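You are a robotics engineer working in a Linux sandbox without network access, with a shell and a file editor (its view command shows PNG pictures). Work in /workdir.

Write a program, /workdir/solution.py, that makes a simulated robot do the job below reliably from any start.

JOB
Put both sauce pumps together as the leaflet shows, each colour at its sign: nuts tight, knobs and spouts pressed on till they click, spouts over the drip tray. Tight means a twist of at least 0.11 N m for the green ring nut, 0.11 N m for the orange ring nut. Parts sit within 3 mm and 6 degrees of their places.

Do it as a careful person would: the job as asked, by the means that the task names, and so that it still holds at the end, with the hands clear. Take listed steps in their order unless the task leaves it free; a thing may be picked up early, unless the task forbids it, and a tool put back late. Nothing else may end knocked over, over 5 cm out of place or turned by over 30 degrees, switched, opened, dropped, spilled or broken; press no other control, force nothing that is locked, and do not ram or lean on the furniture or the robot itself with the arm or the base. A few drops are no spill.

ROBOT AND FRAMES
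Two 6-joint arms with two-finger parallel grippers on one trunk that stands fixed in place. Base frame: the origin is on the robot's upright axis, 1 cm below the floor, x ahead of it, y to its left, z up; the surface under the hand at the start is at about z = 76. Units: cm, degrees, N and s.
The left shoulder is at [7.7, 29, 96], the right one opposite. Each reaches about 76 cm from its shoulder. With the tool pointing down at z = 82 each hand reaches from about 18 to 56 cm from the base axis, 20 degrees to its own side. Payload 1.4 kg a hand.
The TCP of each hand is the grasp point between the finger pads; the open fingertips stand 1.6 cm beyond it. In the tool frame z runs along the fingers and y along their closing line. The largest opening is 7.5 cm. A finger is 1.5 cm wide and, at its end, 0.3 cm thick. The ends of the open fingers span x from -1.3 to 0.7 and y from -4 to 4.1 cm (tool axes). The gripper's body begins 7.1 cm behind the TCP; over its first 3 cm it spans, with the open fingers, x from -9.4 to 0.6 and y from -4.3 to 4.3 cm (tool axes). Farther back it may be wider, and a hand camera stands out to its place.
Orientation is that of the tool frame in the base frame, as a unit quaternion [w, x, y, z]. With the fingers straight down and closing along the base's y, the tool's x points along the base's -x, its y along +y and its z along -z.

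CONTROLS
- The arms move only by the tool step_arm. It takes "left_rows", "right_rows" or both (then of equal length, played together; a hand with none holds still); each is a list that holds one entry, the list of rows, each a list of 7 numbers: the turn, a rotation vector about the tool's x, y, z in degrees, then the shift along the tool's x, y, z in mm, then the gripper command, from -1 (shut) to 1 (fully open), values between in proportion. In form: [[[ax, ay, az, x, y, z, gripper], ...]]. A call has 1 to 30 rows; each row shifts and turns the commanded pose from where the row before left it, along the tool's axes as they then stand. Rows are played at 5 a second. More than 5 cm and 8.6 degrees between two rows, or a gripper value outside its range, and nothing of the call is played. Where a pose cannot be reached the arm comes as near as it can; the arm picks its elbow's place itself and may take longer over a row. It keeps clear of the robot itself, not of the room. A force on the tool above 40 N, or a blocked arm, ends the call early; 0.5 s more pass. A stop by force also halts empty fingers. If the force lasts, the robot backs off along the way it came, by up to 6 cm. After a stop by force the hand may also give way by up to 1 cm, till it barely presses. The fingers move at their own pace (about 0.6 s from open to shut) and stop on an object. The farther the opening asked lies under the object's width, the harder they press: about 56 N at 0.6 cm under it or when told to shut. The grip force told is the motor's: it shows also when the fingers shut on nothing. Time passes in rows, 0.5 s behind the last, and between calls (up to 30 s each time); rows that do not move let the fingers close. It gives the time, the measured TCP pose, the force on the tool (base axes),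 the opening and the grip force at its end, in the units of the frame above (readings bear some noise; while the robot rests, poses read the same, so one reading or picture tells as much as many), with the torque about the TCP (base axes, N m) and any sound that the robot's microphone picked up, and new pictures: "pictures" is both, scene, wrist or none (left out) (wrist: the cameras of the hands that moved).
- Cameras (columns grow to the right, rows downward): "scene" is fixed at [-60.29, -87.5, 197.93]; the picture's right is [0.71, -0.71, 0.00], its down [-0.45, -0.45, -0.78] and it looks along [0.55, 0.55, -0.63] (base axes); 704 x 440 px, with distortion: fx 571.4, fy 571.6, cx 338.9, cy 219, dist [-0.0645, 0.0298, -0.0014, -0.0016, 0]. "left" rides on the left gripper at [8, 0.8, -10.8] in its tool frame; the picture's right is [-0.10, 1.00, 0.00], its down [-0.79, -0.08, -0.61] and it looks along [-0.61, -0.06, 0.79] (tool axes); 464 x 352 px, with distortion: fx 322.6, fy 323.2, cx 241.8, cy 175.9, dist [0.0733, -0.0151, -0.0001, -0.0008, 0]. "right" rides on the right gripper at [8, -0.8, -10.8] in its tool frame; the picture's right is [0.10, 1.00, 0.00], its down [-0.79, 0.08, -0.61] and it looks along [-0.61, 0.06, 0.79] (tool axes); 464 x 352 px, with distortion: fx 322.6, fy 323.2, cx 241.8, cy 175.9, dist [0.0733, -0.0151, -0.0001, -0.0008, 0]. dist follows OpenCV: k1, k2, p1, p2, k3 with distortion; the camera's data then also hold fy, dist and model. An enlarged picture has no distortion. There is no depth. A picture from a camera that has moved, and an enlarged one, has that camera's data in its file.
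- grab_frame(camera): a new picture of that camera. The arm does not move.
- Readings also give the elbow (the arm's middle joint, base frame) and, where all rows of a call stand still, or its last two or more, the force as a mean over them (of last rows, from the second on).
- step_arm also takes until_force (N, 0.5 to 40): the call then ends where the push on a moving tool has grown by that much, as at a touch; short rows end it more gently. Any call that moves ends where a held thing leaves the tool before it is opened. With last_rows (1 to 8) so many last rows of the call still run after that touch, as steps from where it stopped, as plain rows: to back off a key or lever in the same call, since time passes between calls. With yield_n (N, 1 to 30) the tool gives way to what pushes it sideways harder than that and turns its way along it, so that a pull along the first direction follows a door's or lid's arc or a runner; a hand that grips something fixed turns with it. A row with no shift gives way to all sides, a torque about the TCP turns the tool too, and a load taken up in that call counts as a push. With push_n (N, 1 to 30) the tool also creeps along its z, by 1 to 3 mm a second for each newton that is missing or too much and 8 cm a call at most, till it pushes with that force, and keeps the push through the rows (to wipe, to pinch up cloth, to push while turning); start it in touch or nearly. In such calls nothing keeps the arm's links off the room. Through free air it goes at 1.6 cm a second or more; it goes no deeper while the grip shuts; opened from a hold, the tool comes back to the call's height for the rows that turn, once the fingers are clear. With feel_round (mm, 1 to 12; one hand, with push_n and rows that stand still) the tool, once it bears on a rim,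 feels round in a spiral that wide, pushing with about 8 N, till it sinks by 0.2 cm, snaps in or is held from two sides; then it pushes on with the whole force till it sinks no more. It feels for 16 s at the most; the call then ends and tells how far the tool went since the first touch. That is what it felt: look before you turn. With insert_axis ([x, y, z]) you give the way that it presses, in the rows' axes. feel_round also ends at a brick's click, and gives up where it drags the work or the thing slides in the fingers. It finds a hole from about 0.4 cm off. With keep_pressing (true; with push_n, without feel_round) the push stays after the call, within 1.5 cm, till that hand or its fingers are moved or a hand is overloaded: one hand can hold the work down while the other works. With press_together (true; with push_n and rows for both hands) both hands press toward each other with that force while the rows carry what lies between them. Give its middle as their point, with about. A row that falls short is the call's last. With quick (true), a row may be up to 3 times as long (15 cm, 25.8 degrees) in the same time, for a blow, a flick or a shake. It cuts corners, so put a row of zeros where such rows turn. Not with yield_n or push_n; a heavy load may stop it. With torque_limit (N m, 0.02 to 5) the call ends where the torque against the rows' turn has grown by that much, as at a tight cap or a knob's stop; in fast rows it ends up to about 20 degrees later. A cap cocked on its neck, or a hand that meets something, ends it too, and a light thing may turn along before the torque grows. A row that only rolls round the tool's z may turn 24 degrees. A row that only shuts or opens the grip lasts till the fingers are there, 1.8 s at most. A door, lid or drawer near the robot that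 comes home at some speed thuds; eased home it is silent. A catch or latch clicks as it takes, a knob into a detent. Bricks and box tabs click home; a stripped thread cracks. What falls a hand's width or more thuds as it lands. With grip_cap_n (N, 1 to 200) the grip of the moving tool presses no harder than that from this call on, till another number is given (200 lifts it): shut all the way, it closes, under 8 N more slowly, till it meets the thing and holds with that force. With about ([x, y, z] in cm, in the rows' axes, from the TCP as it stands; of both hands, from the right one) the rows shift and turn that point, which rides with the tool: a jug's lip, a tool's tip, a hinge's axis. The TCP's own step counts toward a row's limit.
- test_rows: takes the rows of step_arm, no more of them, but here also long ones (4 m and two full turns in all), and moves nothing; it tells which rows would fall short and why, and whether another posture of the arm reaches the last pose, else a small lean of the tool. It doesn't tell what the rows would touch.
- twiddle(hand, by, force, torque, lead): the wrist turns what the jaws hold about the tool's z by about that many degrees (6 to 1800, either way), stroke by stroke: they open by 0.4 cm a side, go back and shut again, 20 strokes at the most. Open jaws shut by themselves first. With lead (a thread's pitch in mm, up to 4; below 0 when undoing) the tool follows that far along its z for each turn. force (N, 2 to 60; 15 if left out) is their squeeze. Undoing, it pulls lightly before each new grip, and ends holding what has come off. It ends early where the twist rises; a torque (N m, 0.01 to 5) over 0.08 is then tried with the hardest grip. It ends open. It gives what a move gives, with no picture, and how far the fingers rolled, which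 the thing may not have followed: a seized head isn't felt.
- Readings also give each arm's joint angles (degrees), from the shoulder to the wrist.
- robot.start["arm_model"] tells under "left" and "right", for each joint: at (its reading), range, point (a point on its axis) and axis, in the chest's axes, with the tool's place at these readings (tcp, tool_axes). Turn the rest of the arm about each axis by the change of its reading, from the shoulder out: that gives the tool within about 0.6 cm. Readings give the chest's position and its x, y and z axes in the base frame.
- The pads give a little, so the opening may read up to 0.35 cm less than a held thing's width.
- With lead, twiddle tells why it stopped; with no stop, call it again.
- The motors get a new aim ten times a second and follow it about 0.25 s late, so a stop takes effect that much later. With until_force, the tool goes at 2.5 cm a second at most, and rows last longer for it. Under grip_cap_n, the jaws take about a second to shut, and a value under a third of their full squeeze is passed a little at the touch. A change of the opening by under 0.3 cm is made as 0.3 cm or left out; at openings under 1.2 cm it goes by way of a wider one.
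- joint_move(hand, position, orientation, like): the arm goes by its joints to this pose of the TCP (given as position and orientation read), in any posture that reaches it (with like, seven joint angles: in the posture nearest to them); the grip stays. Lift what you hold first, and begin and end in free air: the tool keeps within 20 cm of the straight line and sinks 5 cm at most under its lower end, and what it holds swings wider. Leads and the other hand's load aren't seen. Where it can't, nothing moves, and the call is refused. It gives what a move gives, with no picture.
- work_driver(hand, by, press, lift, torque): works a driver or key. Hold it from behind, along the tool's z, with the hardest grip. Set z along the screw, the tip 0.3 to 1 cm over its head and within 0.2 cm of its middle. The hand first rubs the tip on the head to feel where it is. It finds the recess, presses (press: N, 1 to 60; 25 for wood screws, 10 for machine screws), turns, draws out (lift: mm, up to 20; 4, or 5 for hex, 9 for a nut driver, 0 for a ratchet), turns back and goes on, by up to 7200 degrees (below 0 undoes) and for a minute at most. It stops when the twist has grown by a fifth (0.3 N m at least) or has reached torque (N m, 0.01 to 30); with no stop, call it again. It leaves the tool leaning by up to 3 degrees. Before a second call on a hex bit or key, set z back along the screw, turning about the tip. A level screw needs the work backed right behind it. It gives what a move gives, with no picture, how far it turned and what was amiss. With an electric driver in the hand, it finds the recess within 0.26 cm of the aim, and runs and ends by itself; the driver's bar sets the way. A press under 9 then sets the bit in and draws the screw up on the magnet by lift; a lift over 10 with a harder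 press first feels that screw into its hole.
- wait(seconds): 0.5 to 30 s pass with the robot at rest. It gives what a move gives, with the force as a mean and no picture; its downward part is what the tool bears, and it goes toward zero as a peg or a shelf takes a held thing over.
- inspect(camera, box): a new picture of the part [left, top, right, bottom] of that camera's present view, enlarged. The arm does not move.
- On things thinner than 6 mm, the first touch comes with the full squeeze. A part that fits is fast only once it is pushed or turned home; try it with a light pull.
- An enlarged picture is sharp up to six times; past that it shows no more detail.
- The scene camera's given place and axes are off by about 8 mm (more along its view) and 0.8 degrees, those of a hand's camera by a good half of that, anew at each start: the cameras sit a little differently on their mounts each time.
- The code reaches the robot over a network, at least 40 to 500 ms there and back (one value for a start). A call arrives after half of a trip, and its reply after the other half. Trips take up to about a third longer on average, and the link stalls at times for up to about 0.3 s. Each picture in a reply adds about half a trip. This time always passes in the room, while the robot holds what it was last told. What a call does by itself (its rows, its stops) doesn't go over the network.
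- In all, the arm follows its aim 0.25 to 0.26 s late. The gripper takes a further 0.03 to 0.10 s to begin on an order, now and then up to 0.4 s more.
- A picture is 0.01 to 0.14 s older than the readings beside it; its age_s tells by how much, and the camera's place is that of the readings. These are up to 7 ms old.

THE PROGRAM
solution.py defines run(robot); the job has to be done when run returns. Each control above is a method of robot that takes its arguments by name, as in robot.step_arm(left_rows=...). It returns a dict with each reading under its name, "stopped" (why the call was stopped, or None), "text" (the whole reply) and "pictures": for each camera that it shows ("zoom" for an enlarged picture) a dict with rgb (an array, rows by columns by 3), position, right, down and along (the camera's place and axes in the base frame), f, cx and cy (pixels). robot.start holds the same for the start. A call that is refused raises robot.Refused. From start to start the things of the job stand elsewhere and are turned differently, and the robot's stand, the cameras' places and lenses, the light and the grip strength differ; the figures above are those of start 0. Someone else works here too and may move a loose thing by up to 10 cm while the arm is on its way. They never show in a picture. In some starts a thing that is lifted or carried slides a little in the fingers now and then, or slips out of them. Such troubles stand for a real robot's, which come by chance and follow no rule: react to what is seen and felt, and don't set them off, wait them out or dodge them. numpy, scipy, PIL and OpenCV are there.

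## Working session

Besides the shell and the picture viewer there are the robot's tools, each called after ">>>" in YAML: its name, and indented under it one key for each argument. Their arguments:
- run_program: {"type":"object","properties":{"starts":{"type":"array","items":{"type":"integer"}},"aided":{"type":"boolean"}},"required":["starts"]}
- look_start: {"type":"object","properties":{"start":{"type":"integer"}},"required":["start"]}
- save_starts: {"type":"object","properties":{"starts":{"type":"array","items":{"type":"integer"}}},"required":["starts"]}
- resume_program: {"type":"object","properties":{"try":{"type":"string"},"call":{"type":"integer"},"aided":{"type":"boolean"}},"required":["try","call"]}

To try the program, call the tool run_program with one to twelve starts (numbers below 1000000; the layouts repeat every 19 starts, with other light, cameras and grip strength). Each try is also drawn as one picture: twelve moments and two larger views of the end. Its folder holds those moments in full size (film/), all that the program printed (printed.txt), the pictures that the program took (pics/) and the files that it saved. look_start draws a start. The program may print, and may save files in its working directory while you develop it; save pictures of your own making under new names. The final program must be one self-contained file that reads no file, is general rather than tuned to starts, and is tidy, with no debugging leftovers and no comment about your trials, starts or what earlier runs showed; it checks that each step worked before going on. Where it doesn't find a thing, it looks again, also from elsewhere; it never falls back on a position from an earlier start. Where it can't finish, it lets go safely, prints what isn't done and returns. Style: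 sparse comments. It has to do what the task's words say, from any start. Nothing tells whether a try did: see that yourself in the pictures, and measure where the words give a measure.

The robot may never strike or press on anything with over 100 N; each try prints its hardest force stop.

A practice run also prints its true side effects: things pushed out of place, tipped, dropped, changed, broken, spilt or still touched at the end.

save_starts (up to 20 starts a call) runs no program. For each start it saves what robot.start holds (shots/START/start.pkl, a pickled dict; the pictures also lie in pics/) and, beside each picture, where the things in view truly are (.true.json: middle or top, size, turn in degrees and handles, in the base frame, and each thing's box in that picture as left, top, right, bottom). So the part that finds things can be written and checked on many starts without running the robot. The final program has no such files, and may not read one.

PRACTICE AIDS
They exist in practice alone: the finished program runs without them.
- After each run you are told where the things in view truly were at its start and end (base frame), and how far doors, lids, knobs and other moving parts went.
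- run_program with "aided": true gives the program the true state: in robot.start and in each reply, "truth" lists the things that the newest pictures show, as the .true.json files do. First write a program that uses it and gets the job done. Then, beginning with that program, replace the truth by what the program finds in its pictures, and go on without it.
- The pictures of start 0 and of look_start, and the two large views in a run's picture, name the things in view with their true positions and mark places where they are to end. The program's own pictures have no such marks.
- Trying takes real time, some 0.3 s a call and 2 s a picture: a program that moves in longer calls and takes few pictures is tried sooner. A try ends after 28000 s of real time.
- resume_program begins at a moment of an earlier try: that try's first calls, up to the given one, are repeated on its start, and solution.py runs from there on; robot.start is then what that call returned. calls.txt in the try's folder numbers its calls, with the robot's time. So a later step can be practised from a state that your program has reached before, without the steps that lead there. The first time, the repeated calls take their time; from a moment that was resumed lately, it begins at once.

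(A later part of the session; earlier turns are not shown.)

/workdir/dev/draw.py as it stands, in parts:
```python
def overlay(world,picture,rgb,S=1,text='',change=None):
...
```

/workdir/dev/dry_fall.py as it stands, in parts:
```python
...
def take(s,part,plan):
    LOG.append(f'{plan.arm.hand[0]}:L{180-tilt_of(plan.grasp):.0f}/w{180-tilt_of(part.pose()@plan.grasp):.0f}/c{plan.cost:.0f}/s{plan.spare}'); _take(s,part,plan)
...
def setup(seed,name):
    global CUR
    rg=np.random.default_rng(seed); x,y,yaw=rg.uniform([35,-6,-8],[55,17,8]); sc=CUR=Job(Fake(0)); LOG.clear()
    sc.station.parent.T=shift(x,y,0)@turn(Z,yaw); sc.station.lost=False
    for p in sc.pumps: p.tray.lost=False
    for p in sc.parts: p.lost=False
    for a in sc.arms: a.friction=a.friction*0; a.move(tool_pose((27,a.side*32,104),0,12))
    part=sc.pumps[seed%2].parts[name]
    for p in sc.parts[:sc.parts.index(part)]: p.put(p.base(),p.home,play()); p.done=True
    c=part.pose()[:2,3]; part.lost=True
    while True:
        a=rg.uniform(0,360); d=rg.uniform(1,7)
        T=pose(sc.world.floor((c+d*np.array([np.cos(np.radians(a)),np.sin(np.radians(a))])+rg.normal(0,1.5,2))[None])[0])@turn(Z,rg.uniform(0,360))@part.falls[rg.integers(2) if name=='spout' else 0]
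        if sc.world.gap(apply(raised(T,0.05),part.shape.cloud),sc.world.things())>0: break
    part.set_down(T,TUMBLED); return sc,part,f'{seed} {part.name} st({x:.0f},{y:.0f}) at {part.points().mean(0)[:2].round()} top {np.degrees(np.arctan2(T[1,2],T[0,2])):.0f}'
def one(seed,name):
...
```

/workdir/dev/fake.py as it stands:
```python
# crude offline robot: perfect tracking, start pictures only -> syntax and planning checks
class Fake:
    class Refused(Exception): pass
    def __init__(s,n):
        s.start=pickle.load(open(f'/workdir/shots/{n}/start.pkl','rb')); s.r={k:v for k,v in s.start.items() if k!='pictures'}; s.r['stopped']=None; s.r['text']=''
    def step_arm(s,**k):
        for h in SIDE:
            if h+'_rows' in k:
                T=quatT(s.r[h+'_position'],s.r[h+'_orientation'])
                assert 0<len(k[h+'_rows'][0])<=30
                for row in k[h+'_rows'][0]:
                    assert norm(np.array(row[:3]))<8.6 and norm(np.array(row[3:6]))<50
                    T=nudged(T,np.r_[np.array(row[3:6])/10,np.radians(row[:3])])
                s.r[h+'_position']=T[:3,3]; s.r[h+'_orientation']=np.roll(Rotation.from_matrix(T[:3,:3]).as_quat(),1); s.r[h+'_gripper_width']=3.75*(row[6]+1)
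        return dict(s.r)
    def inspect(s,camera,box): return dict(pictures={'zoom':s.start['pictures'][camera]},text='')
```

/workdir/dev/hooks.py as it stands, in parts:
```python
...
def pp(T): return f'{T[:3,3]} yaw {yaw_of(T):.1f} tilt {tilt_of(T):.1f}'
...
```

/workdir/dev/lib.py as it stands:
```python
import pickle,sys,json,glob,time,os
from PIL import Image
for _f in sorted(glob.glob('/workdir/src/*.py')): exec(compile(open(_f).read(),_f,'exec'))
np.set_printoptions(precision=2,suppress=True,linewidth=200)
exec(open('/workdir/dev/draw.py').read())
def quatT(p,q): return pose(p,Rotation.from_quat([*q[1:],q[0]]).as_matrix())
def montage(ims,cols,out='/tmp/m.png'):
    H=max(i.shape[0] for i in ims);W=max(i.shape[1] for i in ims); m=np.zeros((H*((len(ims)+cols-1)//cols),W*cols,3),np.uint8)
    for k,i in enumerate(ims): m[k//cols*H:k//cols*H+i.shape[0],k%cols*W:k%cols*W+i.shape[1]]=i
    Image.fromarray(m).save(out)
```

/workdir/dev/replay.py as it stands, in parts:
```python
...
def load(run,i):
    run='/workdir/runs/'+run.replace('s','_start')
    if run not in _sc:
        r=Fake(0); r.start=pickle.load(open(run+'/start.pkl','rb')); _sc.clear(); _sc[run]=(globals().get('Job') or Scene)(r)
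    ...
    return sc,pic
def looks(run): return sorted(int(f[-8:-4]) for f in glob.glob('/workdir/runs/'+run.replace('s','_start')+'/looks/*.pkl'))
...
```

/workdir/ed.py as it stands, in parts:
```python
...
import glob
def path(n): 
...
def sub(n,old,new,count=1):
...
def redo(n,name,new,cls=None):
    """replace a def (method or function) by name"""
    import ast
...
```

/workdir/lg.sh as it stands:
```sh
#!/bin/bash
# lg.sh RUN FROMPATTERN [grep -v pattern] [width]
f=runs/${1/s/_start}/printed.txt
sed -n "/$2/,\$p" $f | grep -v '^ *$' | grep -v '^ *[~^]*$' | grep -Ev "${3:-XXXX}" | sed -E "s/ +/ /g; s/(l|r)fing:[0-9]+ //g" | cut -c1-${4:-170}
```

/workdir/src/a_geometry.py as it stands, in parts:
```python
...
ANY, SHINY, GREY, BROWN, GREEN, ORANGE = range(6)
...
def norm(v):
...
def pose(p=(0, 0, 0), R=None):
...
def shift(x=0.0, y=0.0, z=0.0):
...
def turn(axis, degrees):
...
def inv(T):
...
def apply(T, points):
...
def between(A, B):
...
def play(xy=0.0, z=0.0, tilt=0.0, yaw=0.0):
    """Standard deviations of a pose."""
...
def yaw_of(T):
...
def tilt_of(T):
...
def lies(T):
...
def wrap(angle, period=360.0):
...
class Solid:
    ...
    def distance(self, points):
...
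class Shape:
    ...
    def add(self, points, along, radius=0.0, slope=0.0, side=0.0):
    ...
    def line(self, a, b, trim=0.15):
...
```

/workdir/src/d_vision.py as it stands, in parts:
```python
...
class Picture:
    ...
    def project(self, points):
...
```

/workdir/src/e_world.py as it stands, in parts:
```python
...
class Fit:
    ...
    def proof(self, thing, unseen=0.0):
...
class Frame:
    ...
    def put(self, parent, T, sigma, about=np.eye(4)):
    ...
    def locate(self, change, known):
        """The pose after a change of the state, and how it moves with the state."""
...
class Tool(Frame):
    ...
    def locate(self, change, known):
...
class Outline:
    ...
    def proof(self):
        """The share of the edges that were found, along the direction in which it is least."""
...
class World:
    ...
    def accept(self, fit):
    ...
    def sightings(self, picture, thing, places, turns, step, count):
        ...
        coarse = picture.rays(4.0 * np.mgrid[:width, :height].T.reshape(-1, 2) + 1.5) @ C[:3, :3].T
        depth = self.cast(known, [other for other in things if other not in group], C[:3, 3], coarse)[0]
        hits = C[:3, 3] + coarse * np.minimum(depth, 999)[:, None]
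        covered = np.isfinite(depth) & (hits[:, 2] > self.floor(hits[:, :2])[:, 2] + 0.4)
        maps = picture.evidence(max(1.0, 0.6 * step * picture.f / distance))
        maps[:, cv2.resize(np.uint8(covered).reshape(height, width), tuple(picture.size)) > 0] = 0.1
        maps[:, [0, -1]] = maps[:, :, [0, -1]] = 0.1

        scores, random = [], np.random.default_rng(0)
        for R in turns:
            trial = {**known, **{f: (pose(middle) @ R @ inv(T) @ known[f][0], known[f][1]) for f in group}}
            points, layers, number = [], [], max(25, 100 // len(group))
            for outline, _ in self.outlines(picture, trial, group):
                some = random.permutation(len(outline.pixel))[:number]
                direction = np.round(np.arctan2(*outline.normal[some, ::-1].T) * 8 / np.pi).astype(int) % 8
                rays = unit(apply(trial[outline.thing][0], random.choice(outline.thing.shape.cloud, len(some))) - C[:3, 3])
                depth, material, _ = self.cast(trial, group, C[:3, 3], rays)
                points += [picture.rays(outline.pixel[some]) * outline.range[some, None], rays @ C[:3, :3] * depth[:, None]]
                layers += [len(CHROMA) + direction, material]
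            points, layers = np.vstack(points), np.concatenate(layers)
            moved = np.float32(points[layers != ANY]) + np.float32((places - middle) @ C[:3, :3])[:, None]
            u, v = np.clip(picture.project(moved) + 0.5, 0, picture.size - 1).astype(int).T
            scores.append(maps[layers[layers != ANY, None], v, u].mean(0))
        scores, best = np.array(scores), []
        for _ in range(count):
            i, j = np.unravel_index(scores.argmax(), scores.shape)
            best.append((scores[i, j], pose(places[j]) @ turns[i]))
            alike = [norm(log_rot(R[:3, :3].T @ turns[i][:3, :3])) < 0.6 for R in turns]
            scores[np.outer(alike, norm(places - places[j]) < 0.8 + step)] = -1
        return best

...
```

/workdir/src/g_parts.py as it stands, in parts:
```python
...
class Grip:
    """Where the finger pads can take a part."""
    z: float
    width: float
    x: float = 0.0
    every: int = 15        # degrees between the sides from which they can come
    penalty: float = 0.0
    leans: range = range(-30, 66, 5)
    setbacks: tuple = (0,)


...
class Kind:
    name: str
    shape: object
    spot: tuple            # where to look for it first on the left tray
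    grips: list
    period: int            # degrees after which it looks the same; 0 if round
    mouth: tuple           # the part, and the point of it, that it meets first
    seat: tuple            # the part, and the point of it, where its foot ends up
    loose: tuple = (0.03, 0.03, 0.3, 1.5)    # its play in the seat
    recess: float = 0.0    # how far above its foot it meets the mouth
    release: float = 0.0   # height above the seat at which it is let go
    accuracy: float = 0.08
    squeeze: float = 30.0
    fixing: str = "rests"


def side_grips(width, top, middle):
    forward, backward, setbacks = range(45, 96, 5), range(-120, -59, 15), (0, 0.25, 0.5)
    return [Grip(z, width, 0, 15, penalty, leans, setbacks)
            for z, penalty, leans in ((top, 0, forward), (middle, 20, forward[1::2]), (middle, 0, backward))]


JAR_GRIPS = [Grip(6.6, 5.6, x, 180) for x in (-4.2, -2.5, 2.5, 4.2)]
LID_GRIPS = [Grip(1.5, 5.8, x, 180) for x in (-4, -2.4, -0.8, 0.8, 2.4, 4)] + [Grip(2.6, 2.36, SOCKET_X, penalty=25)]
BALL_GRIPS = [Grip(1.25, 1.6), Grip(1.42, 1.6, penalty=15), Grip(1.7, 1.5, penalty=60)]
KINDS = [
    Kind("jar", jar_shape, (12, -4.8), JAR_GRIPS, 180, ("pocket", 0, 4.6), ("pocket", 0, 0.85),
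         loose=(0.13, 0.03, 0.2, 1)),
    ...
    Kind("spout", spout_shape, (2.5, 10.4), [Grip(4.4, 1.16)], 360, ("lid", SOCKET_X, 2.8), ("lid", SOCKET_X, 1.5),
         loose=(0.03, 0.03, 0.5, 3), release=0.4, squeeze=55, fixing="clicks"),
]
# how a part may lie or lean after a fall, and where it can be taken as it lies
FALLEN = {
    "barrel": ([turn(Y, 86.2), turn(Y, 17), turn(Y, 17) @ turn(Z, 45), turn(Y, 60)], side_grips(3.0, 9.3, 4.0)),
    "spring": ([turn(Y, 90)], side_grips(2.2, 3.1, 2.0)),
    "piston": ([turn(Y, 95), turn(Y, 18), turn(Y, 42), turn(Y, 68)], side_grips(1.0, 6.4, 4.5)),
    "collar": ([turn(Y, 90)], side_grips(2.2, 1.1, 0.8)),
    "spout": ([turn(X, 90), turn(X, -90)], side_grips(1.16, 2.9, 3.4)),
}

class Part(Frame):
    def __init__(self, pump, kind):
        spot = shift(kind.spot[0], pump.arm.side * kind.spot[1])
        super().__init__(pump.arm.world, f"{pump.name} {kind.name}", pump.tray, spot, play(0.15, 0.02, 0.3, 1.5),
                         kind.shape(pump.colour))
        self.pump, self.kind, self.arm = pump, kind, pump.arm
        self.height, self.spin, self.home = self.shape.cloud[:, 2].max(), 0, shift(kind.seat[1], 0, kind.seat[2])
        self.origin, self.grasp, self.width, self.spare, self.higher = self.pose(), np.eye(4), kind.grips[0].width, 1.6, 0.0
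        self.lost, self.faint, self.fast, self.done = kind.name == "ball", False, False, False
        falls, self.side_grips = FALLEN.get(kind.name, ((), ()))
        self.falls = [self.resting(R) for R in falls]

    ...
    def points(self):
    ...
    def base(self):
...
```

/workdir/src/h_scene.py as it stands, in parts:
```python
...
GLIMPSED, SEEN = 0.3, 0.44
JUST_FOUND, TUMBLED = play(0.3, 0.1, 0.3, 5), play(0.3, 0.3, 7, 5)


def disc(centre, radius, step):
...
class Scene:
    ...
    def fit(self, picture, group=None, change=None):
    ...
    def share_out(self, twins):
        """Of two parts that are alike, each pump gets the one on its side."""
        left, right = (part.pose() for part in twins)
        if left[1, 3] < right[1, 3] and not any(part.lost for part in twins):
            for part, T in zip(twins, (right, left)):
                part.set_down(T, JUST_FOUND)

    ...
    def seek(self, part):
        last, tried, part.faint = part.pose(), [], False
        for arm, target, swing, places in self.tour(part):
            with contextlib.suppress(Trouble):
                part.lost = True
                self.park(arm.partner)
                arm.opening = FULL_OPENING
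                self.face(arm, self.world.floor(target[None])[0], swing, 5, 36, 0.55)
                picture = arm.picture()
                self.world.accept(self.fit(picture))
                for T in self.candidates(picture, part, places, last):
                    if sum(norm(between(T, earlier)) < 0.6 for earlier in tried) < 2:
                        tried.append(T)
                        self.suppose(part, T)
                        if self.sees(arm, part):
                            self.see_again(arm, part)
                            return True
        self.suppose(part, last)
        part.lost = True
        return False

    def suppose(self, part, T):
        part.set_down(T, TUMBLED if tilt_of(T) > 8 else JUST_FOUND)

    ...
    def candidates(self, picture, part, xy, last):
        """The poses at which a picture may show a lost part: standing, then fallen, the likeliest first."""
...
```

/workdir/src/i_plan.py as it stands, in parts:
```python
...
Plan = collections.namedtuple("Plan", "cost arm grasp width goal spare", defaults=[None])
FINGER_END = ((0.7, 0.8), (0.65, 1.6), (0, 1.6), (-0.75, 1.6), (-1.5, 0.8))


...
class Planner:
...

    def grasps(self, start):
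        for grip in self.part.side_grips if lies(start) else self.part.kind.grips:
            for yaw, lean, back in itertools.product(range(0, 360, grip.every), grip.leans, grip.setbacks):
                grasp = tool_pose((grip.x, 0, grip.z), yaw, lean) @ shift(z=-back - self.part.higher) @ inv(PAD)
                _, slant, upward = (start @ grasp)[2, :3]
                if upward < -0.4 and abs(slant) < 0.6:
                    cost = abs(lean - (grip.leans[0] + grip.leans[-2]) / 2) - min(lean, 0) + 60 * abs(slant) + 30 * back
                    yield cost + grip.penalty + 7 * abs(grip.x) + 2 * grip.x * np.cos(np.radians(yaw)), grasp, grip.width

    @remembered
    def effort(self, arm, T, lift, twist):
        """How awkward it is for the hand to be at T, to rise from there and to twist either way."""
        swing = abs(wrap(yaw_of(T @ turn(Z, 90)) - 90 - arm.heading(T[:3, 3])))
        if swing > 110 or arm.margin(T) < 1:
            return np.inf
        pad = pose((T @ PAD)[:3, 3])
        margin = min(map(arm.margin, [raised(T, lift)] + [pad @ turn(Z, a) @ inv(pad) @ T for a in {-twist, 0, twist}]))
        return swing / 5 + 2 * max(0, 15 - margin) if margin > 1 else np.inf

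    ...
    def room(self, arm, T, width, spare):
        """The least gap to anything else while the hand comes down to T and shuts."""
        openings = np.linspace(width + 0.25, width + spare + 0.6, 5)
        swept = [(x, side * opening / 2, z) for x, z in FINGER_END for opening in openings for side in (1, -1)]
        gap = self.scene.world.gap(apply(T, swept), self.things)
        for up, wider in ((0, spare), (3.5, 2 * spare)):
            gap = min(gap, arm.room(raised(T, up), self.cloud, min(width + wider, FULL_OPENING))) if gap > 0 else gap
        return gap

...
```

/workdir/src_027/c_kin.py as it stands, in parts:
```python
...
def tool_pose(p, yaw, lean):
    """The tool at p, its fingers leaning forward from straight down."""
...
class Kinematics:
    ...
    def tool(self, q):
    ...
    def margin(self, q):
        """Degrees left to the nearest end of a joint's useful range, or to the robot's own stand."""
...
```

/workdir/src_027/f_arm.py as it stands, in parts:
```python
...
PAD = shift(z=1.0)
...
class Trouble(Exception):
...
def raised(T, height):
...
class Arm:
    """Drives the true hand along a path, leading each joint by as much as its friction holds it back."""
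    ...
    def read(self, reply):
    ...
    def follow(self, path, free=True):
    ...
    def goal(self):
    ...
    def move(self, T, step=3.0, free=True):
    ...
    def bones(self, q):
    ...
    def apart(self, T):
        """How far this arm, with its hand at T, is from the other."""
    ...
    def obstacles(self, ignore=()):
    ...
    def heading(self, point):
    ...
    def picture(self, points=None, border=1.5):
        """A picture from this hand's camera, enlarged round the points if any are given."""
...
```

```bash
cd /workdir && cat > e.py <<'EOF'
from ed import *
redo('f_arm','travel','''
    def routes(self, here, T):
        """Up, across and down, the lowest first; from under the leaflet the hand must draw back before it rises."""
        for back, level in itertools.product((0, 2.5, 6), min(here[2, 3], T[2, 3]) + np.arange(0, 30, 1.5)):
            start = shift(-back) @ here
            A, B = (raised(P, max(0, level - P[2, 3])) for P in (start, T))
            halfway = pose((A + B)[:3, 3] / 2, self.kinematics.tool((self.tool.joints(A) + self.tool.joints(B)) / 2)[:3, :3])
            yield line(here, start, 2) + line(start, A, 2), [A] + line(A, halfway) + line(halfway, B) + [B]

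    def detours(self, here, T):
        """Ways through a high and half folded posture."""
        for up, down, share, fold in itertools.product((8, 4, 13), (0, 4, 9), (0.5, 0, 1), ((20, -15, 55), (0, -5, 50))):
            A, B = raised(here, up), raised(T, down)
            start, end = self.tool.joints(A), self.tool.joints(B)
            via = np.r_[start[0] + share * (end - start)[0], np.radians(fold), 0, 0]
            joints = np.vstack([np.linspace(a, b, int(12 * norm(a - b)) + 2) for a, b in ((start, via), (via, end))])
            yield line(here, A, 2), [self.kinematics.tool(q + self.tool.bias + self.tool.drift) for q in joints] + [B]

    def travel(self, T):
        here, cloud = self.goal(), self.obstacles()
        at_start = self.room(here, cloud)
        for gap, ways in ((2.0, self.routes), (1.0, self.routes), (0.4, self.routes), (0.4, self.detours), (-0.5, self.routes)):
            for away, across in ways(here, T):
                demands = [(P, gap) for P in across[-1:] + across] + [(P, min(gap, at_start - 0.3, 0.7)) for P in away]
                if all(self.margin(P) > -2 and self.apart(P) > 19 and self.room(P, cloud) > least for P, least in demands):
                    self.follow(away + across)
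                    if across[-1][2, 3] > T[2, 3] + 0.1:
                        self.move(T, 1.5)
                    return
        raise Trouble(f"no clear way for the {self.hand} hand")
''')
sub('g_parts','''    leans: range = range(-30, 66, 5)
    setbacks: tuple = (0,)
''','')
redo('g_parts','side_grips','')
s=open(path('g_parts')).read().replace('\n\n\n\nJAR_GRIPS','\n\n\nJAR_GRIPS'); a=s.index('FALLEN = {'); b=s.index('}',a)
s=s[:a]+'''FALLEN = {
    "barrel": ([turn(Y, 86.2), turn(Y, 17), turn(Y, 17) @ turn(Z, 45), turn(Y, 60)], [Grip(z, 3.0) for z in (9.3, 6, 4, 1.5)]),
    "spring": ([turn(Y, 90)], [Grip(3.1, 2.2), Grip(1.5, 2.2)]),
    "piston": ([turn(Y, tilt) for tilt in (95, 18, 42, 68)], [Grip(6.4, 1), Grip(7.7, 1, penalty=9), Grip(4.2, 1), Grip(0.7, 2.24)]),
    "collar": ([turn(Y, 90)], [Grip(1.1, 2.2)]),
    "spout": ([turn(X, 90), turn(X, -90)], [Grip(2.9, 1.16), Grip(3.6, 1.16)]),
'''+s[b:]
open(path('g_parts'),'w').write(s)
redo('i_plan','grasps','''
    def grasps(self, start):
        part, best, leans, setbacks = self.part, 15, range(-30, 66, 5), (0,)
        if lies(start):
            best, leans, setbacks = 65, [*range(45, 96, 5), 105, 120, *range(-120, -59, 15)], (0, 0.25, 0.5)
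        for grip in part.side_grips if lies(start) else part.kind.grips:
            for yaw, lean, back in itertools.product(range(0, 360, grip.every), leans, setbacks):
                grasp = tool_pose((grip.x, 0, grip.z), yaw, lean) @ shift(z=-back - part.higher) @ inv(PAD)
                _, slant, upward = (start @ grasp)[2, :3]
                if upward < -0.4 and abs(slant) < 0.6 and not (lies(start) and self.fouls(grasp, grip.width)):
                    cost = grip.penalty + abs(lean - best) - min(lean, 0) + 60 * abs(slant) + 30 * back
                    yield cost + 7 * abs(grip.x) + 2 * grip.x * np.cos(np.radians(yaw)), grasp, grip.width

    def fouls(self, grasp, width):
        rims = apply(grasp, finger_rims([width + 0.25]))
        return any(solid.distance(rims).min() < 0 for solid in self.part.shape.solids)
''')
sub('i_plan','''FINGER_END = ((0.7, 0.8), (0.65, 1.6), (0, 1.6), (-0.75, 1.6), (-1.5, 0.8))
''','''FINGER_RIM = np.r_[np.linspace((0.8, -1.6), (0.65, 1.6), 9), [(0.2, 1.6), (-0.3, 1.6)], np.linspace((-0.75, 1.6), (-4.1, -2.1), 12)]


def finger_rims(openings):
    return [(x, side * opening / 2, z) for x, z in FINGER_RIM for opening in openings for side in (1, -1)]
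''')
sub('i_plan','''        openings = np.linspace(width + 0.25, width + spare + 0.6, 5)
        swept = [(x, side * opening / 2, z) for x, z in FINGER_END for opening in openings for side in (1, -1)]
''','''        swept = finger_rims(np.linspace(width + 0.25, width + spare + 0.6, 5))
''')
EOF
python3 e.py; export OMP_NUM_THREADS=1 OPENBLAS_NUM_THREADS=1; (timeout 560 python3 dev/dry_fall.py barrel,spout 'range(24)' > /tmp/a.txt 2>&1 &  timeout 560 python3 dev/dry_fall.py piston,collar 'range(24)' > /tmp/b.txt 2>&1; wait); cat /tmp/a.txt /tmp/b.txt | grep -c OK;  cat /tmp/a.txt /tmp/b.txt | grep -vE 'OK [0-9]s'
```

```text
92
0 green barrel st(48,0) at [54. 18.] top -97 RELAY gbarr 6s l:L75/w11/c249/s1.6 r:L80/w16/c130/s1.0 OK 15s
6 green barrel st(46,2) at [48. 18.] top -97 RELAY gbarr 3s l:L105/w24/c346/s1.6 r:L75/w19/c107/s1.6 OK 12s
17 orange barrel st(52,-2) at [ 54. -24.] top 129 RELAY obarr 9s r:L60/w26/c205/s1.6 l:L75/w19/c94/s1.6 OK 12s
18 green barrel st(43,11) at [48. 29.] top -152 RELAY gbarr 9s l:L60/w26/c202/s1.6 l:L70/w16/c30/s1.6 OK 11s
19 orange barrel st(43,15) at [35. -4.] top -86 l:L75/w32/c125/s1.6 FAIL no clear way for the left hand  2s
1 orange spout st(45,16) at [ 40. -13.] top 163 l:L60/w30/c285/s1.6 r:L35/w35/c26/s1.6 FAIL no clear way for the left hand  2s
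9 orange spout st(52,1) at [ 57. -30.] top -162 RELAY ospou 9s r:L60/w30/c242/s1.6 r:L80/w10/c38/s1.6 r:L30/w30/c27/s1.6 OK 11s
19 orange spout st(43,15) at [ 41. -17.] top -26 FAIL no way to take the orange spout  1s
11 orange piston st(38,5) at [ 43. -17.] top -121 l:L90/w30/c180/s1.0 FAIL no clear way for the left hand  1s
```

```bash
cd /workdir && cat > /tmp/t4.py <<'EOF'
import sys; sys.argv=sys.argv[:1]
exec(open('/workdir/dev/dry_fall.py').read())
_tr=Arm.travel
def tr(s,T):
    try: _tr(s,T)
    except Trouble:
        c=s.obstacles(); here=s.goal()
        for n,P in (('here',here),('T',T)):
            print(n,P[:3,3],np.degrees(s.tool.joints(P)).round())
            print('  ',[(h,round(s.margin(raised(P,h))),round(s.apart(raised(P,h))),round(float(s.room(raised(P,h),c)),1)) for h in (0,2,4,6,8,13)], why(CUR,s,raised(P,2)))
        raise
Arm.travel=tr
for seed,name in ((19,'barrel'),(11,'piston'),(1,'spout')): one(seed,name)
EOF
python3 /tmp/t4.py
```

```text
here [ 27.  32. 104.] [  5. -13.  11.  80.  -1.   5.]
   [(0, 8, 59, 3.0), (2, 4, 59, 3.0), (4, -1, 59, 3.0), (6, -5, 59, 3.0), (8, -10, 59, 3.0), (13, -25, 60, 3.0)] {}
T [34.61 -8.18 84.17] [-65.  66. -49.  74.  32.  16.]
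   [(0, 14, 17, 0.5), (2, 10, 18, 2.2), (4, 5, 18, 3.0), (6, -5, 18, 2.8), (8, -8, 18, 2.7), (13, -13, 19, 3.0)] {}
19 orange barrel st(43,15) at [35. -4.] top -86 l:L75/w32/c125/s1.6 FAIL no clear way for the left hand  2s
here [ 27.  32. 104.] [  5. -13.  11.  80.  -1.   5.]
   [(0, 8, 59, 3.0), (2, 4, 59, 3.0), (4, -1, 59, 3.0), (6, -5, 59, 3.0), (8, -10, 59, 3.0), (13, -25, 60, 3.0)] {}
T [ 41.88 -18.38  82.46] [-62.  71. -55.  49.  19.  65.]
   [(0, 13, 18, 2.3), (2, 9, 17, 3.0), (4, 1, 16, 2.8), (6, -8, 16, 2.4), (8, -8, 16, 2.1), (13, -8, 18, 1.1)] {}
11 orange piston st(38,5) at [ 43. -17.] top -121 l:L90/w30/c180/s1.0 FAIL no clear way for the left hand  2s
here [43.41 10.09 95.69] [-50.  49. -21.  85.  57.  62.]
   [(0, 3, 25, 2.0), (2, -1, 26, 3.0), (4, -5, 27, 3.0), (6, -9, 27, 3.0), (8, -14, 27, 3.0), (13, -28, 28, 3.0)] {}
T [ 28.    41.93 102.  ] [28. -5. 10. 75. -6. 27.]
   [(0, 13, 62, 3.0), (2, 8, 62, 3.0), (4, 4, 62, 3.0), (6, -1, 63, 3.0), (8, -6, 63, 3.0), (13, -21, 64, 3.0)] {}
1 orange spout st(45,16) at [ 40. -13.] top 163 l:L60/w30/c285/s1.6 r:L35/w35/c26/s1.6 FAIL no clear way for the left hand  2s
```

```bash
cd /workdir && cat > e.py <<'EOF'
from ed import *
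sub('f_arm','(8, 4, 13), (0, 4, 9)','(8, 4, 0, 13), (0, 4, 9)')
redo('f_arm','apart','''
    def apart(self, T, other=None):
        """How far this arm, with its hand at T, is from the other: as that stands, or with its hand at a given pose."""
        q = self.partner.tool.q if other is None else self.partner.tool.joints(other)
        return norm(self.bones(self.tool.joints(T))[:, None] - self.partner.bones(q)).min()
''')
redo('h_scene','park','''
    def parking(self, arm):
        return tool_pose((28, arm.side * max(34, 34 + arm.side * self.station.pose()[1, 3] / 2), 102), 0, 12)

    def park(self, arm):
        if norm(between(arm.goal(), self.parking(arm))) > 3:
            arm.travel(self.parking(arm))
''')
sub('i_plan','''        swing = abs(wrap(yaw_of(T @ turn(Z, 90)) - 90 - arm.heading(T[:3, 3])))
        if swing > 110 or arm.margin(T) < 1:
''','''        heading = arm.heading(T[:3, 3])
        swing = abs(wrap(yaw_of(T @ turn(Z, 90)) - 90 - heading))
        if swing > 110 or arm.margin(T) < 1 or heading * arm.side < -35 and arm.apart(T, self.scene.parking(arm.partner)) < 22:
''')
EOF
python3 e.py; python3 /tmp/t4.py; cat > /tmp/t5.py <<'EOF'
exec(open('/workdir/dev/replay.py').read())
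ims=[]
for run,i,n in (('027s22',200,'green barrel'),('027s22',202,'green barrel'),('027s22',213,'green barrel'),('027s24',410,'green piston')):
    L=looks(run); i=min(l for l in L if l>=i)
    sc,pic=load(run,i); part=[p for p in sc.parts if p.name==n][0]; last=part.pose(); part.lost=True; sc.world.accept(sc.fit(pic)); t=time.time()
    C=list(sc.candidates(pic,part,disc(last[:3,3],20,0.25),last)); print(run,i,time.time()-t,[(x['centre'],x['tilt']) for x in pic.truth or [] if n.split()[1] in x['name'] and 'green' in x['name']])
    best=(0,None)
    for T in C:
        sc.suppose(part,T); f=sc.fit(pic); print('  ',pp(T),part.points().mean(0),round(f.proof(part),2))
        if f.proof(part)>best[0]: best=(f.proof(part),overlay(sc.world,pic,pic.rgb,1,'',f.change))
    ims.append(best[1] if best[0] else pic.rgb)
montage(ims,4)
EOF
python3 /tmp/t5.py
```

```text
19 orange barrel st(43,15) at [35. -4.] top -86 RELAY obarr 2s l:L85/w15/c109/s1.6 l:L65/w21/c71/s1.6 OK 5s
11 orange piston st(38,5) at [ 43. -17.] top -121 RELAY opist 2s l:L105/w18/c385/s1.0 r:L80/w15/c50/s1.6 OK 4s
1 orange spout st(45,16) at [ 40. -13.] top 163 l:L60/w30/c285/s1.6 r:L35/w35/c26/s1.6 OK 2s
027s22 200 26.38700222969055 [([22.9, 23.0, 77.3], 81)]
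   [22.4  18.38 78.79] yaw 87.2 tilt 0.5 [22.3  18.45 84.47] 0.0
   [29.18 27.43 77.95] yaw 5.5 tilt 89.9 [29.89 21.79 77.92] 0.37
027s22 202 31.668766260147095 [([22.9, 23.0, 77.3], 81)]
   [27.4  21.88 75.02] yaw 0.0 tilt 0.0 [27.45 21.94 80.71] 0.07
   [25.86 19.56 76.33] yaw 132.3 tilt 82.2 [22.6  24.16 77.05] 0.66
   [29.81 19.81 77.78] yaw -127.6 tilt 84.2 [30.02 14.15 78.3 ] 0.33
   [26.35 19.95 76.68] yaw -171.5 tilt 86.6 [22.04 23.65 76.97] 0.35
027s22 213 32.86311197280884 [([22.9, 23.0, 77.3], 81)]
   [21.4  26.88 75.02] yaw 84.0 tilt 0.0 [21.35 26.93 80.7 ] 0.01
   [25.87 19.73 76.52] yaw 64.9 tilt 79.6 [22.49 24.2  77.49] 0.66
   [29.93 18.68 77.75] yaw 76.7 tilt 84.2 [29.34 24.3  78.27] 0.36
   [17.71 33.12 76.38] yaw -70.2 tilt 82.6 [20.3  28.11 77.06] 0.3
   [25.87 19.71 76.97] yaw 62.3 tilt 79.5 [22.52 24.2  77.94] 0.64
027s24 410 30.219074010849 [([53.5, 22.4, 79.9], 25)]
   [56.76  7.19 75.24] yaw 0.0 tilt 0.1 [56.74  7.12 77.96] 0.06
```

View /tmp/m.png

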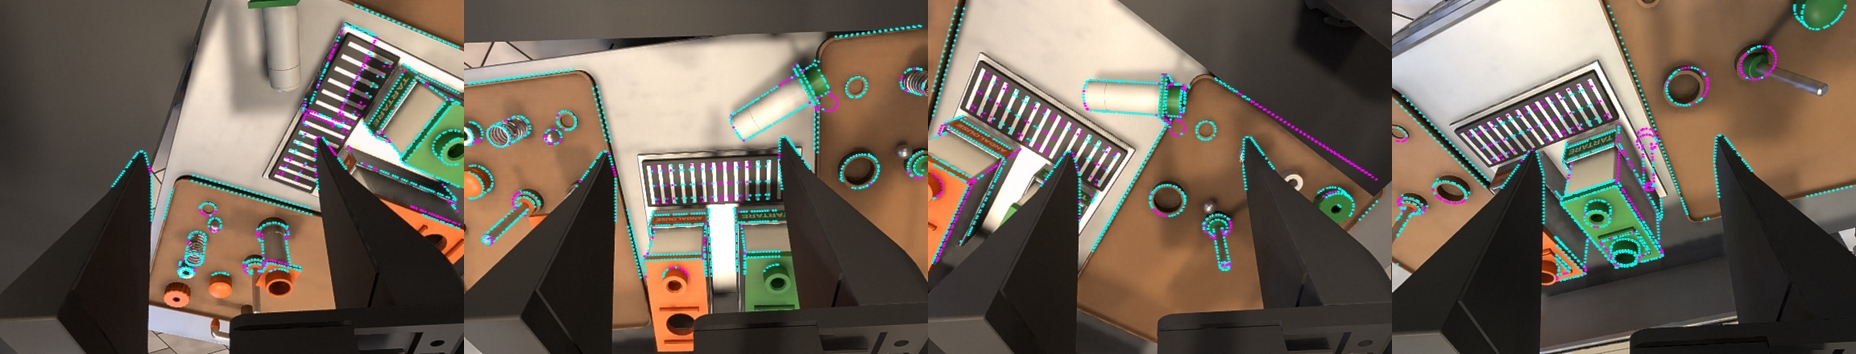

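```bash
cd /workdir && ./lg.sh 027s24 '== green spring' 'move|settle' 150 | sed -n '1,200p' | grep -nE 'Trouble|sees|spot|look 4[0-9][0-9] . x1.0' | cut -c1-200 | head -30; cat > /tmp/t6.py <<'EOF'
exec(open('/workdir/dev/replay.py').read())
import cProfile,pstats
sc,pic=load('027s22',202); part=sc.parts[4]; last=part.pose(); part.lost=True
cProfile.run("list(sc.candidates(pic,part,disc(last[:3,3],20,0.25),last))",'/tmp/p'); pstats.Stats('/tmp/p').sort_stats('tottime').print_stats(6)
EOF
python3 /tmp/t6.py | tail -12
```

```text
6: sees[402] green spring True 0.69 [44.29 20.48 75.83] yaw -10.2 tilt 0.1
8: look 404 l x1.0 stat:64 gtray:65 gjar:49 glid:74 gspri:63 gknob:77 gspou:31 ojar:62 olid:66 obarr:64
10: look 406 l x1.0 stat:62 gtray:66 gjar:61 glid:79 gspri:77 gknob:75 gspou:28 ojar:65 olid:69 obarr:61
12: look 408 l x1.0 stat:59 gtray:63 gjar:51 glid:74 gbarr:75 gspri:80 gnut:75 gcoll:74 gknob:77 gspou:27
14: look 410 l x1.0 stat:55 gtray:57 gjar:47 glid:74 gbarr:70 gknob:79 otray:69 ojar:57 olid:74 obarr:66 opist:64
16: look 412 l x1.0 stat:76 gtray:83 gjar:54 glid:81 gbarr:77 ojar:49 olid:77 obarr:52
18: look 414 l x1.0 stat:71 gtray:63 gjar:56 glid:72 gspri:79 gnut:68 gcoll:66 gknob:75 gspou:26
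19: sees[415] green piston False 0.38 [54.97 31.08 75.79] yaw -0.0 tilt 0.1
21: look 417 l x1.0 stat:60 gtray:66 gjar:56 glid:64 gspri:80 gnut:70 gcoll:67 gknob:83 gspou:41 ojar:31 olid:71
22: sees[418] green piston False 0.22 [45.51 26.05 75.75] yaw 0.0 tilt 0.3
24: look 420 l x1.0 stat:58 gtray:69 gjar:51 glid:77 gbarr:17 gspri:22 otray:77 ojar:40 olid:63 obarr:56 ospri:59 onut:60 ocoll:70
26: sees[421] green piston True 0.61 [52.13 -9.6 76.09] yaw -0.0 tilt 0.1
27:Trouble: the green piston was not where it had been.
31: sees[424] green spring True 0.59 [44.33 20.42 75.82] yaw -10.2 tilt 0.3
33: sees[427] green spring True 0.74 [44.16 20.46 75.81] yaw -10.2 tilt 0.3
37: look 434 r x1.0 stat:61 gtray:64 gjar:56 glid:85 gbarr:68 gspri:75 gpist:61 gnut:70 gcoll:72 ojar:62 olid:79 obarr:70
49: sees[447] green spring False 0.01 [61.09 1.69 85.65] yaw -6.6 tilt 0.1
56: sees[450] orange spring True 0.49 [ 40.93 -22.11 75.75] yaw -6.5 tilt 0.3
58: sees[453] orange spring True 0.69 [ 40.76 -22.15 75.76] yaw -6.5 tilt 0.4
62: look 460 l x1.0 stat:58 gjar:65 glid:80 gbarr:74 otray:72 ojar:58 olid:54 obarr:58 ospri:43 opist:41 onut:27 ocoll:56 oknob:50 ospou:48
76: sees[475] orange spring False 0.07 [59.72 -8.38 85.68] yaw -6.8 tilt 0.1
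80:Trouble: no way to take the green piston.
82:Trouble: no way to take the green piston.
84:Trouble: no way to take the green piston.
86:Trouble: no way to take the green piston.
88:Trouble: no way to take the green piston.
90:Trouble: no way to take the green piston.
92:Trouble: no way to take the green piston.
97: raise Trouble(f"the {part.name} could not be fitted")
98:<run_path>.Trouble: the green piston could not be fitted
   Ordered by: internal time
   List reduced from 256 to 6 due to restriction <6>

   ncalls  tottime  percall  cumtime  percall filename:lineno(function)
     9862   10.678    0.001   10.678    0.001 /workdir/src/d_vision.py:26(project)
        5   10.421    2.084   28.557    5.711 /workdir/src/e_world.py:265(sightings)
    73454    1.549    0.000    1.549    0.000 {method 'reduce' of 'numpy.ufunc' objects}
    31392    0.992    0.000    0.992    0.000 {method 'astype' of 'numpy.ndarray' objects}
     7115    0.678    0.000    1.294    0.000 /workdir/src/a_geometry.py:125(depth)
```

```bash
cd /workdir && cat > e.py <<'EOF'
from ed import *
sub('e_world','''            moved = np.float32(points[layers != ANY]) + np.float32((places - middle) @ C[:3, :3])[:, None]
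            u, v = np.clip(picture.project(moved) + 0.5, 0, picture.size - 1).astype(int).T
            scores.append(maps[layers[layers != ANY, None], v, u].mean(0))
''','''            x, y, z = map(np.add.outer, np.float32(points[layers != ANY].T), offsets)
            u, v = (np.clip(a / z * float(picture.f) + float(centre + 0.5), 0, int(size - 1)).astype(np.int32)
                    for a, centre, size in zip((x, y), picture.centre, picture.size))
            scores.append(maps.take((np.int32(layers[layers != ANY, None]) * maps.shape[1] + v) * maps.shape[2] + u).mean(0))
''')
sub('e_world','''        scores, random = [], np.random.default_rng(0)
''','''        scores, random, offsets = [], np.random.default_rng(0), np.float32(C[:3, :3].T @ (places - middle).T)
''')
EOF
python3 e.py; python3 /tmp/t6.py | tail -12;  python3 - <<'EOF'
import json,glob
for n in range(8):
    seen={}
    for f in glob.glob(f'/workdir/shots/{n}/**/*.true.json',recursive=True):
        d=json.load(open(f)); d=d if isinstance(d,list) else d.get('things',d)
        for t in d: seen[t['name']]=t
    print(n,[(k,v.get('yaw',v.get('turn'))) for k,v in seen.items() if any(w in k for w in('spout','station','tray'))])
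EOF
```

```text
   Ordered by: internal time
   List reduced from 257 to 6 due to restriction <6>

   ncalls  tottime  percall  cumtime  percall filename:lineno(function)
      260    2.030    0.008    2.030    0.008 {method 'take' of 'numpy.ndarray' objects}
    73454    1.269    0.000    1.269    0.000 {method 'reduce' of 'numpy.ufunc' objects}
      765    1.011    0.001    1.393    0.002 /workdir/src/e_world.py:296(<genexpr>)
        5    0.940    0.188    6.044    1.209 /workdir/src/e_world.py:265(sightings)
     7115    0.675    0.000    1.298    0.000 /workdir/src/a_geometry.py:125(depth)


0 [('sauce station', -94.0)]
1 [('sauce station', -94.0)]
2 [('sauce station', -83.0)]
3 [('sauce station', -88.0)]
4 [('sauce station', -86.0)]
5 [('sauce station', -95.0)]
6 [('sauce station', -97.0)]
7 [('sauce station', -94.0)]
```

```bash
cd /workdir && cat > /tmp/t7.py <<'EOF'
exec(open('/workdir/dev/replay.py').read())
ims=[]
for run in ('027s22','027s23','027s24','027s26','026s6','026s2'):
  for k in (18,19):
    out=[]; best=None
    for i in looks(run)[:26]:
        sc,pic=load(run,i); p=sc.parts[k]
        if p.pump.tray.lost or p.parent is not p.pump.tray or pic.f>340: continue
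        p.lost=False; base=shift(2.5,10.4*p.pump.arm.side); r=[]
        for a in (-24,-12,0,12,24):
            p.put(p.parent,base@turn(Z,a),play(0.1,0.05,1,5)); f=sc.fit(pic,p.pump.tray); o=[o for o in f.outlines if o.thing is p]
            if not o or len(o[0].pixel)<50: break
            T=inv(p.pump.tray.locate(f.change,{})[0])@p.locate(f.change,{})[0]; r.append((o[0].support,yaw_of(T),T[2,3]))
        if r: out.append('%.2f@%.0f'%max(r)[:2])
    print(run,k,*out)
EOF
python3 /tmp/t7.py
```

```text
027s22 18 0.35@-6 0.65@0 0.66@-3 0.56@0 0.68@0
027s22 19 0.26@-0 0.63@-0
027s23 18 0.18@-23 0.70@-1 0.63@-1 0.65@0
027s23 19 0.69@0 0.73@-1 0.23@-20 0.62@-0
027s24 18 0.27@5 0.72@1 0.61@0
027s24 19 0.41@3 0.74@0 0.77@-1
027s26 18 0.02@24 0.74@0 0.61@-0 0.74@1
027s26 19 0.33@9 0.70@-0 0.61@-0 0.23@-25
026s6 18 0.26@-11 0.66@0
026s6 19 0.55@1 0.58@-0 0.33@-21 0.74@-1 0.65@0 0.54@-1 0.68@-0
026s2 18 0.35@7 0.68@-0
026s2 19 0.34@4 0.62@1 0.50@-8 0.66@-0 0.64@-0 0.66@0
```

```bash
cd /workdir && sed -i 's/for a in (-24,-12,0,12,24)/for a in (0,)/; s/play(0.1,0.05,1,5)/play(0.1,0.1,3,3)/; s/r.append((o\[0\].support,yaw_of(T),T\[2,3\]))/d=between(base,T); r.append((o[0].support,np.r_[d[:3],np.degrees(d[3:])]))/; s/if r: out.append.*/if r and r[0][0]>0.5: out.append(np.r_[r[0][0],r[0][1]])/; s/print(run,k,\*out)/print(run,k,len(out),np.median(out,0))/' /tmp/t7.py && python3 /tmp/t7.py; ./lg.sh 027s26 'gauge' 'travel' 200 | head -40 | grep -E 'look|sees'
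```

```text
027s22 18 5 [ 0.65  0.02 -0.05 -0.01 -1.43 -0.04  0.03]
027s22 19 1 [ 0.64 -0.06 -0.04 -0.03 -1.19  0.66 -0.12]
027s23 18 4 [ 0.65  0.   -0.03 -0.03 -1.83  0.53 -0.38]
027s23 19 3 [ 0.67 -0.02  0.   -0.03 -1.47  0.13  0.09]
027s24 18 1 [ 0.62 -0.03 -0.1  -0.03 -1.6   0.49  0.26]
027s24 19 2 [ 0.78 -0.03  0.02 -0.02  0.35 -0.54 -0.05]
027s26 18 3 [ 0.74  0.   -0.09 -0.04  0.06  1.57  0.15]
027s26 19 2 [ 0.61  0.04  0.03 -0.   -0.14  1.74  0.14]
026s6 18 1 [ 0.67 -0.05 -0.02 -0.04 -0.8   0.51  0.1 ]
026s6 19 4 [ 0.59 -0.   -0.03 -0.03 -0.68 -0.41  0.  ]
026s2 18 2 [ 0.65  0.01 -0.07 -0.04 -1.31  0.24 -0.51]
026s2 19 4 [ 0.64  0.02  0.04 -0.01  0.39 -0.4   0.18]
 look 6 l x1.0 gtray:66 glid:58 gbarr:74 gspri:71 gnut:71 gcoll:69 gknob:78 gspou:43
 look 8 l x1.0 lfing:81
 look 10 l x1.0 gtray:63 gjar:80 glid:81 gbarr:73 gpist:74 gknob:79 gspou:44
 look 12 l x1.0 gtray:73 gjar:74 glid:74 gbarr:81 gspri:84 gpist:70 gnut:75 gcoll:73 gknob:80 gspou:24
 look 14 l x1.0 gtray:81 gjar:82 glid:83 gbarr:82 gpist:75 gspou:22
 look 16 l x1.0 gtray:74 gjar:77 glid:79 gbarr:76 gspri:78 gpist:70 gcoll:73 gknob:76 gspou:33
 look 18 l x1.0 stat:67
 look 23 r x1.0 otray:67 ojar:2 olid:76 obarr:4 opist:69 oknob:67 ospou:62
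 look 25 r x1.0 rfing:80
 look 27 r x1.0 otray:72 ojar:15 olid:71 obarr:3 opist:69 oknob:61 ospou:68
 look 29 r x1.0 otray:64 ojar:8 olid:69 obarr:10 ospri:72 opist:76 onut:74 ocoll:76 oknob:77 ospou:55
 look 31 r x1.0 otray:77 ojar:6 olid:76 obarr:7 opist:72
 look 33 r x1.0 otray:72 ojar:7 olid:78 obarr:7 ospri:76 opist:72 ocoll:73 oknob:74 ospou:62
 look 35 r x1.0 stat:69
 look 38 r x1.0 stat:65 gtray:74 gbarr:78 otray:55 olid:75 ospri:57 opist:73 oknob:61 ospou:68
 look 39 r x2.5 stat:70 otray:80 obarr:83 opist:64
 sees[39] orange barrel True 0.82 [ 44.86 -19.38 73.68] yaw 100.5 tilt 0.1
 look 41 r x1.0 stat:84 gtray:66 gjar:73 otray:65 olid:79 obarr:77
 look 42 r x1.8 stat:84 otray:79 ojar:84 olid:84 obarr:62
 sees[42] orange jar True 0.80 [ 61.39 -22.98 73.53] yaw 168.4 tilt 0.1
 look 45 l x1.0 stat:75 gtray:73 gjar:81 glid:80 gbarr:82 gspri:70 gpist:70 gnut:60 gknob:74
 sees[46] green spout False 0.42 [63.51 24.71 73.59] yaw 170.5 tilt 0.1
 look 47 l x3.2 gtray:64 glid:85 gspou:44
 sees[47] green spout True 0.44 [62.48 25.06 73.71] yaw 166.9 tilt 0.2
 look 49 l x1.0 stat:70 gtray:79 gjar:80 glid:65 gbarr:76 gspri:72 gnut:75 gcoll:69 gknob:81 gspou:14 otray:71 obarr:74
 look 50 l x4.9 stat:23 gball:79
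 sees[50] green ball True 0.84 [38.83 -7.01 73.32] yaw 0.0 tilt 0.0
 look 53 r x1.0 stat:73 gtray:66 gjar:70 gball:56 gspri:69 gcoll:64 otray:67 ojar:57 olid:72 obarr:70 ospri:76 opist:72 ocoll:78 oknob:74 ospou:46
 sees[54] orange ball False 0.21 [46.63 -4.98 74.82] yaw 0.0 tilt 0.0
 sees[55] orange ball False 0.33 [42.81 -6.24 74.77] yaw -0.0 tilt 0.0
 look 56 r x4.9 otray:63 oball:66 ospri:54
 sees[56] orange ball True 0.67 [ 39.36 -19.38 73.82] yaw -0.0 tilt 0.0
```

```bash
cd /workdir && cat > e.py <<'EOF'
from ed import *
sub('g_parts','''    fixing: str = "rests"
''','''    fixing: str = "rests"
    wobble: float = 0.3    # degrees by which it may lean as it stands
''')
sub('g_parts','''3), release=0.4, squeeze=55, fixing="clicks")''','''3), release=0.4, squeeze=55, fixing="clicks", wobble=1.6)''')
sub('g_parts','play(0.15, 0.02, 0.3, 1.5)','play(0.15, 0.02, kind.wobble, 1.5)')
sub('h_scene','TUMBLED if tilt_of(T) > 8 else JUST_FOUND','play(0.3, 0.3, 7, 5) if tilt_of(T) > 8 else play(0.3, 0.1, part.kind.wobble, 5)')
sub('h_scene','''JUST_FOUND, TUMBLED = play(0.3, 0.1, 0.3, 5), play(0.3, 0.3, 7, 5)
''','')
redo('h_scene','suppose','')
redo('g_parts','set_down','''
    def set_down(self, T):
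        sigma = play(0.3, 0.3, 7, 5) if tilt_of(T) > 8 else play(0.3, 0.1, self.kind.wobble, 5)
        self.put(self.world.table, inv(self.world.table.T) @ T, sigma, pose(self.shape.cloud.mean(0), T[:3, :3].T))
        self.lost = False
''')
sub('h_scene','self.suppose(part, ','part.set_down(',0); sub('h_scene',', JUST_FOUND)',')',0); sub('j_job',', JUST_FOUND)',')',0)
sub('dry_fall',',TUMBLED','')
EOF
python3 e.py; cat > /tmp/t5.py <<'EOF'
exec(open('/workdir/dev/replay.py').read())
ims=[]
for run,i,n in [('027s24',i,'green piston') for i in (404,406,408,410)]:
    sc,pic=load(run,i); part=[p for p in sc.parts if p.name==n][0]; last=part.pump.tray.pose(); part.lost=True; sc.world.accept(sc.fit(pic)); t=time.time()
    C=list(sc.candidates(pic,part,disc(last[:3,3],20,0.25),last)); print(run,i,time.time()-t,last[:3,3],[(x['centre'],x['tilt']) for x in pic.truth or [] if n.split()[1] in x['name'] and 'green' in x['name']])
    best=(0,None)
    for T in C:
        part.set_down(T); f=sc.fit(pic); print('  ',pp(T),part.points().mean(0),round(f.proof(part),2))
        if f.proof(part)>best[0]: best=(f.proof(part),overlay(sc.world,pic,pic.rgb,1,'',f.change))
    ims.append(best[1] if best[0] else pic.rgb)
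montage(ims,4)
EOF
python3 /tmp/t5.py
```

```text
027s24 404 6.508434057235718 [53.46 20.72 75.8 ] [([53.5, 22.4, 79.9], 25)]
   [53.27 20.39 75.78] yaw -10.2 tilt 0.0 [53.24 20.33 78.51] 0.17
   [55.07  2.49 85.38] yaw -0.0 tilt 0.0 [55.05  2.42 88.1 ] 0.39
   [52.84 20.2  76.97] yaw -166.3 tilt 93.8 [55.4  21.1  76.81] 0.51
   [53.82  3.64 85.83] yaw 77.5 tilt 13.3 [53.63  4.19 88.5 ] 0.3
   [52.72  5.26 86.41] yaw -15.7 tilt 63.8 [54.96  4.28 87.63] 0.22
027s24 406 7.004739284515381 [53.46 20.72 75.78] [([53.5, 22.4, 79.9], 25)]
   [53.28 20.42 75.77] yaw -10.2 tilt 0.0 [53.25 20.36 78.49] 0.18
   [52.48 20.1  77.38] yaw -149.8 tilt 101.9 [54.94 21.14 76.83] 0.54
   [52.34  2.03 86.78] yaw -138.4 tilt 98.0 [54.38  3.8  86.42] 0.22
   [53.    4.11 85.75] yaw 49.8 tilt 25.0 [54.06  4.57 88.21] 0.27
   [43.42 14.94 76.02] yaw 132.2 tilt 17.4 [43.   15.63 78.62] 0.27
   [52.74  3.79 85.91] yaw 36.5 tilt 36.6 [54.13  4.62 88.1 ] 0.27
   [51.96  2.57 86.35] yaw 19.3 tilt 67.0 [54.39  3.2  87.43] 0.27
027s24 408 6.940518140792847 [53.46 20.73 75.77] [([53.5, 22.4, 79.9], 25)]
   [53.3  20.29 75.88] yaw -10.3 tilt 0.6 [53.3  20.21 78.61] 0.29
   [57.    4.32 86.19] yaw -10.5 tilt 40.2 [58.69  4.69 88.3 ] 0.31
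   [55.6   4.56 86.35] yaw -0.0 tilt 67.8 [58.11  4.5  87.4 ] 0.32
   [57.3   5.2  86.25] yaw -111.2 tilt 62.1 [56.05  3.15 87.53] 0.25
027s24 410 6.058776378631592 [53.46 20.72 75.76] [([53.5, 22.4, 79.9], 25)]
   [53.46 20.72 75.76] yaw -10.2 tilt 0.0 [53.43 20.66 78.48] 0.08
   [56.36  4.49 86.52] yaw -177.0 tilt 97.3 [59.05  4.2  86.19] 0.36
   [55.7   4.84 87.11] yaw 171.9 tilt 98.1 [58.38  4.53 86.74] 0.33
   [62.29  4.33 85.94] yaw -130.7 tilt 46.3 [60.83  3.02 87.83] 0.29
```

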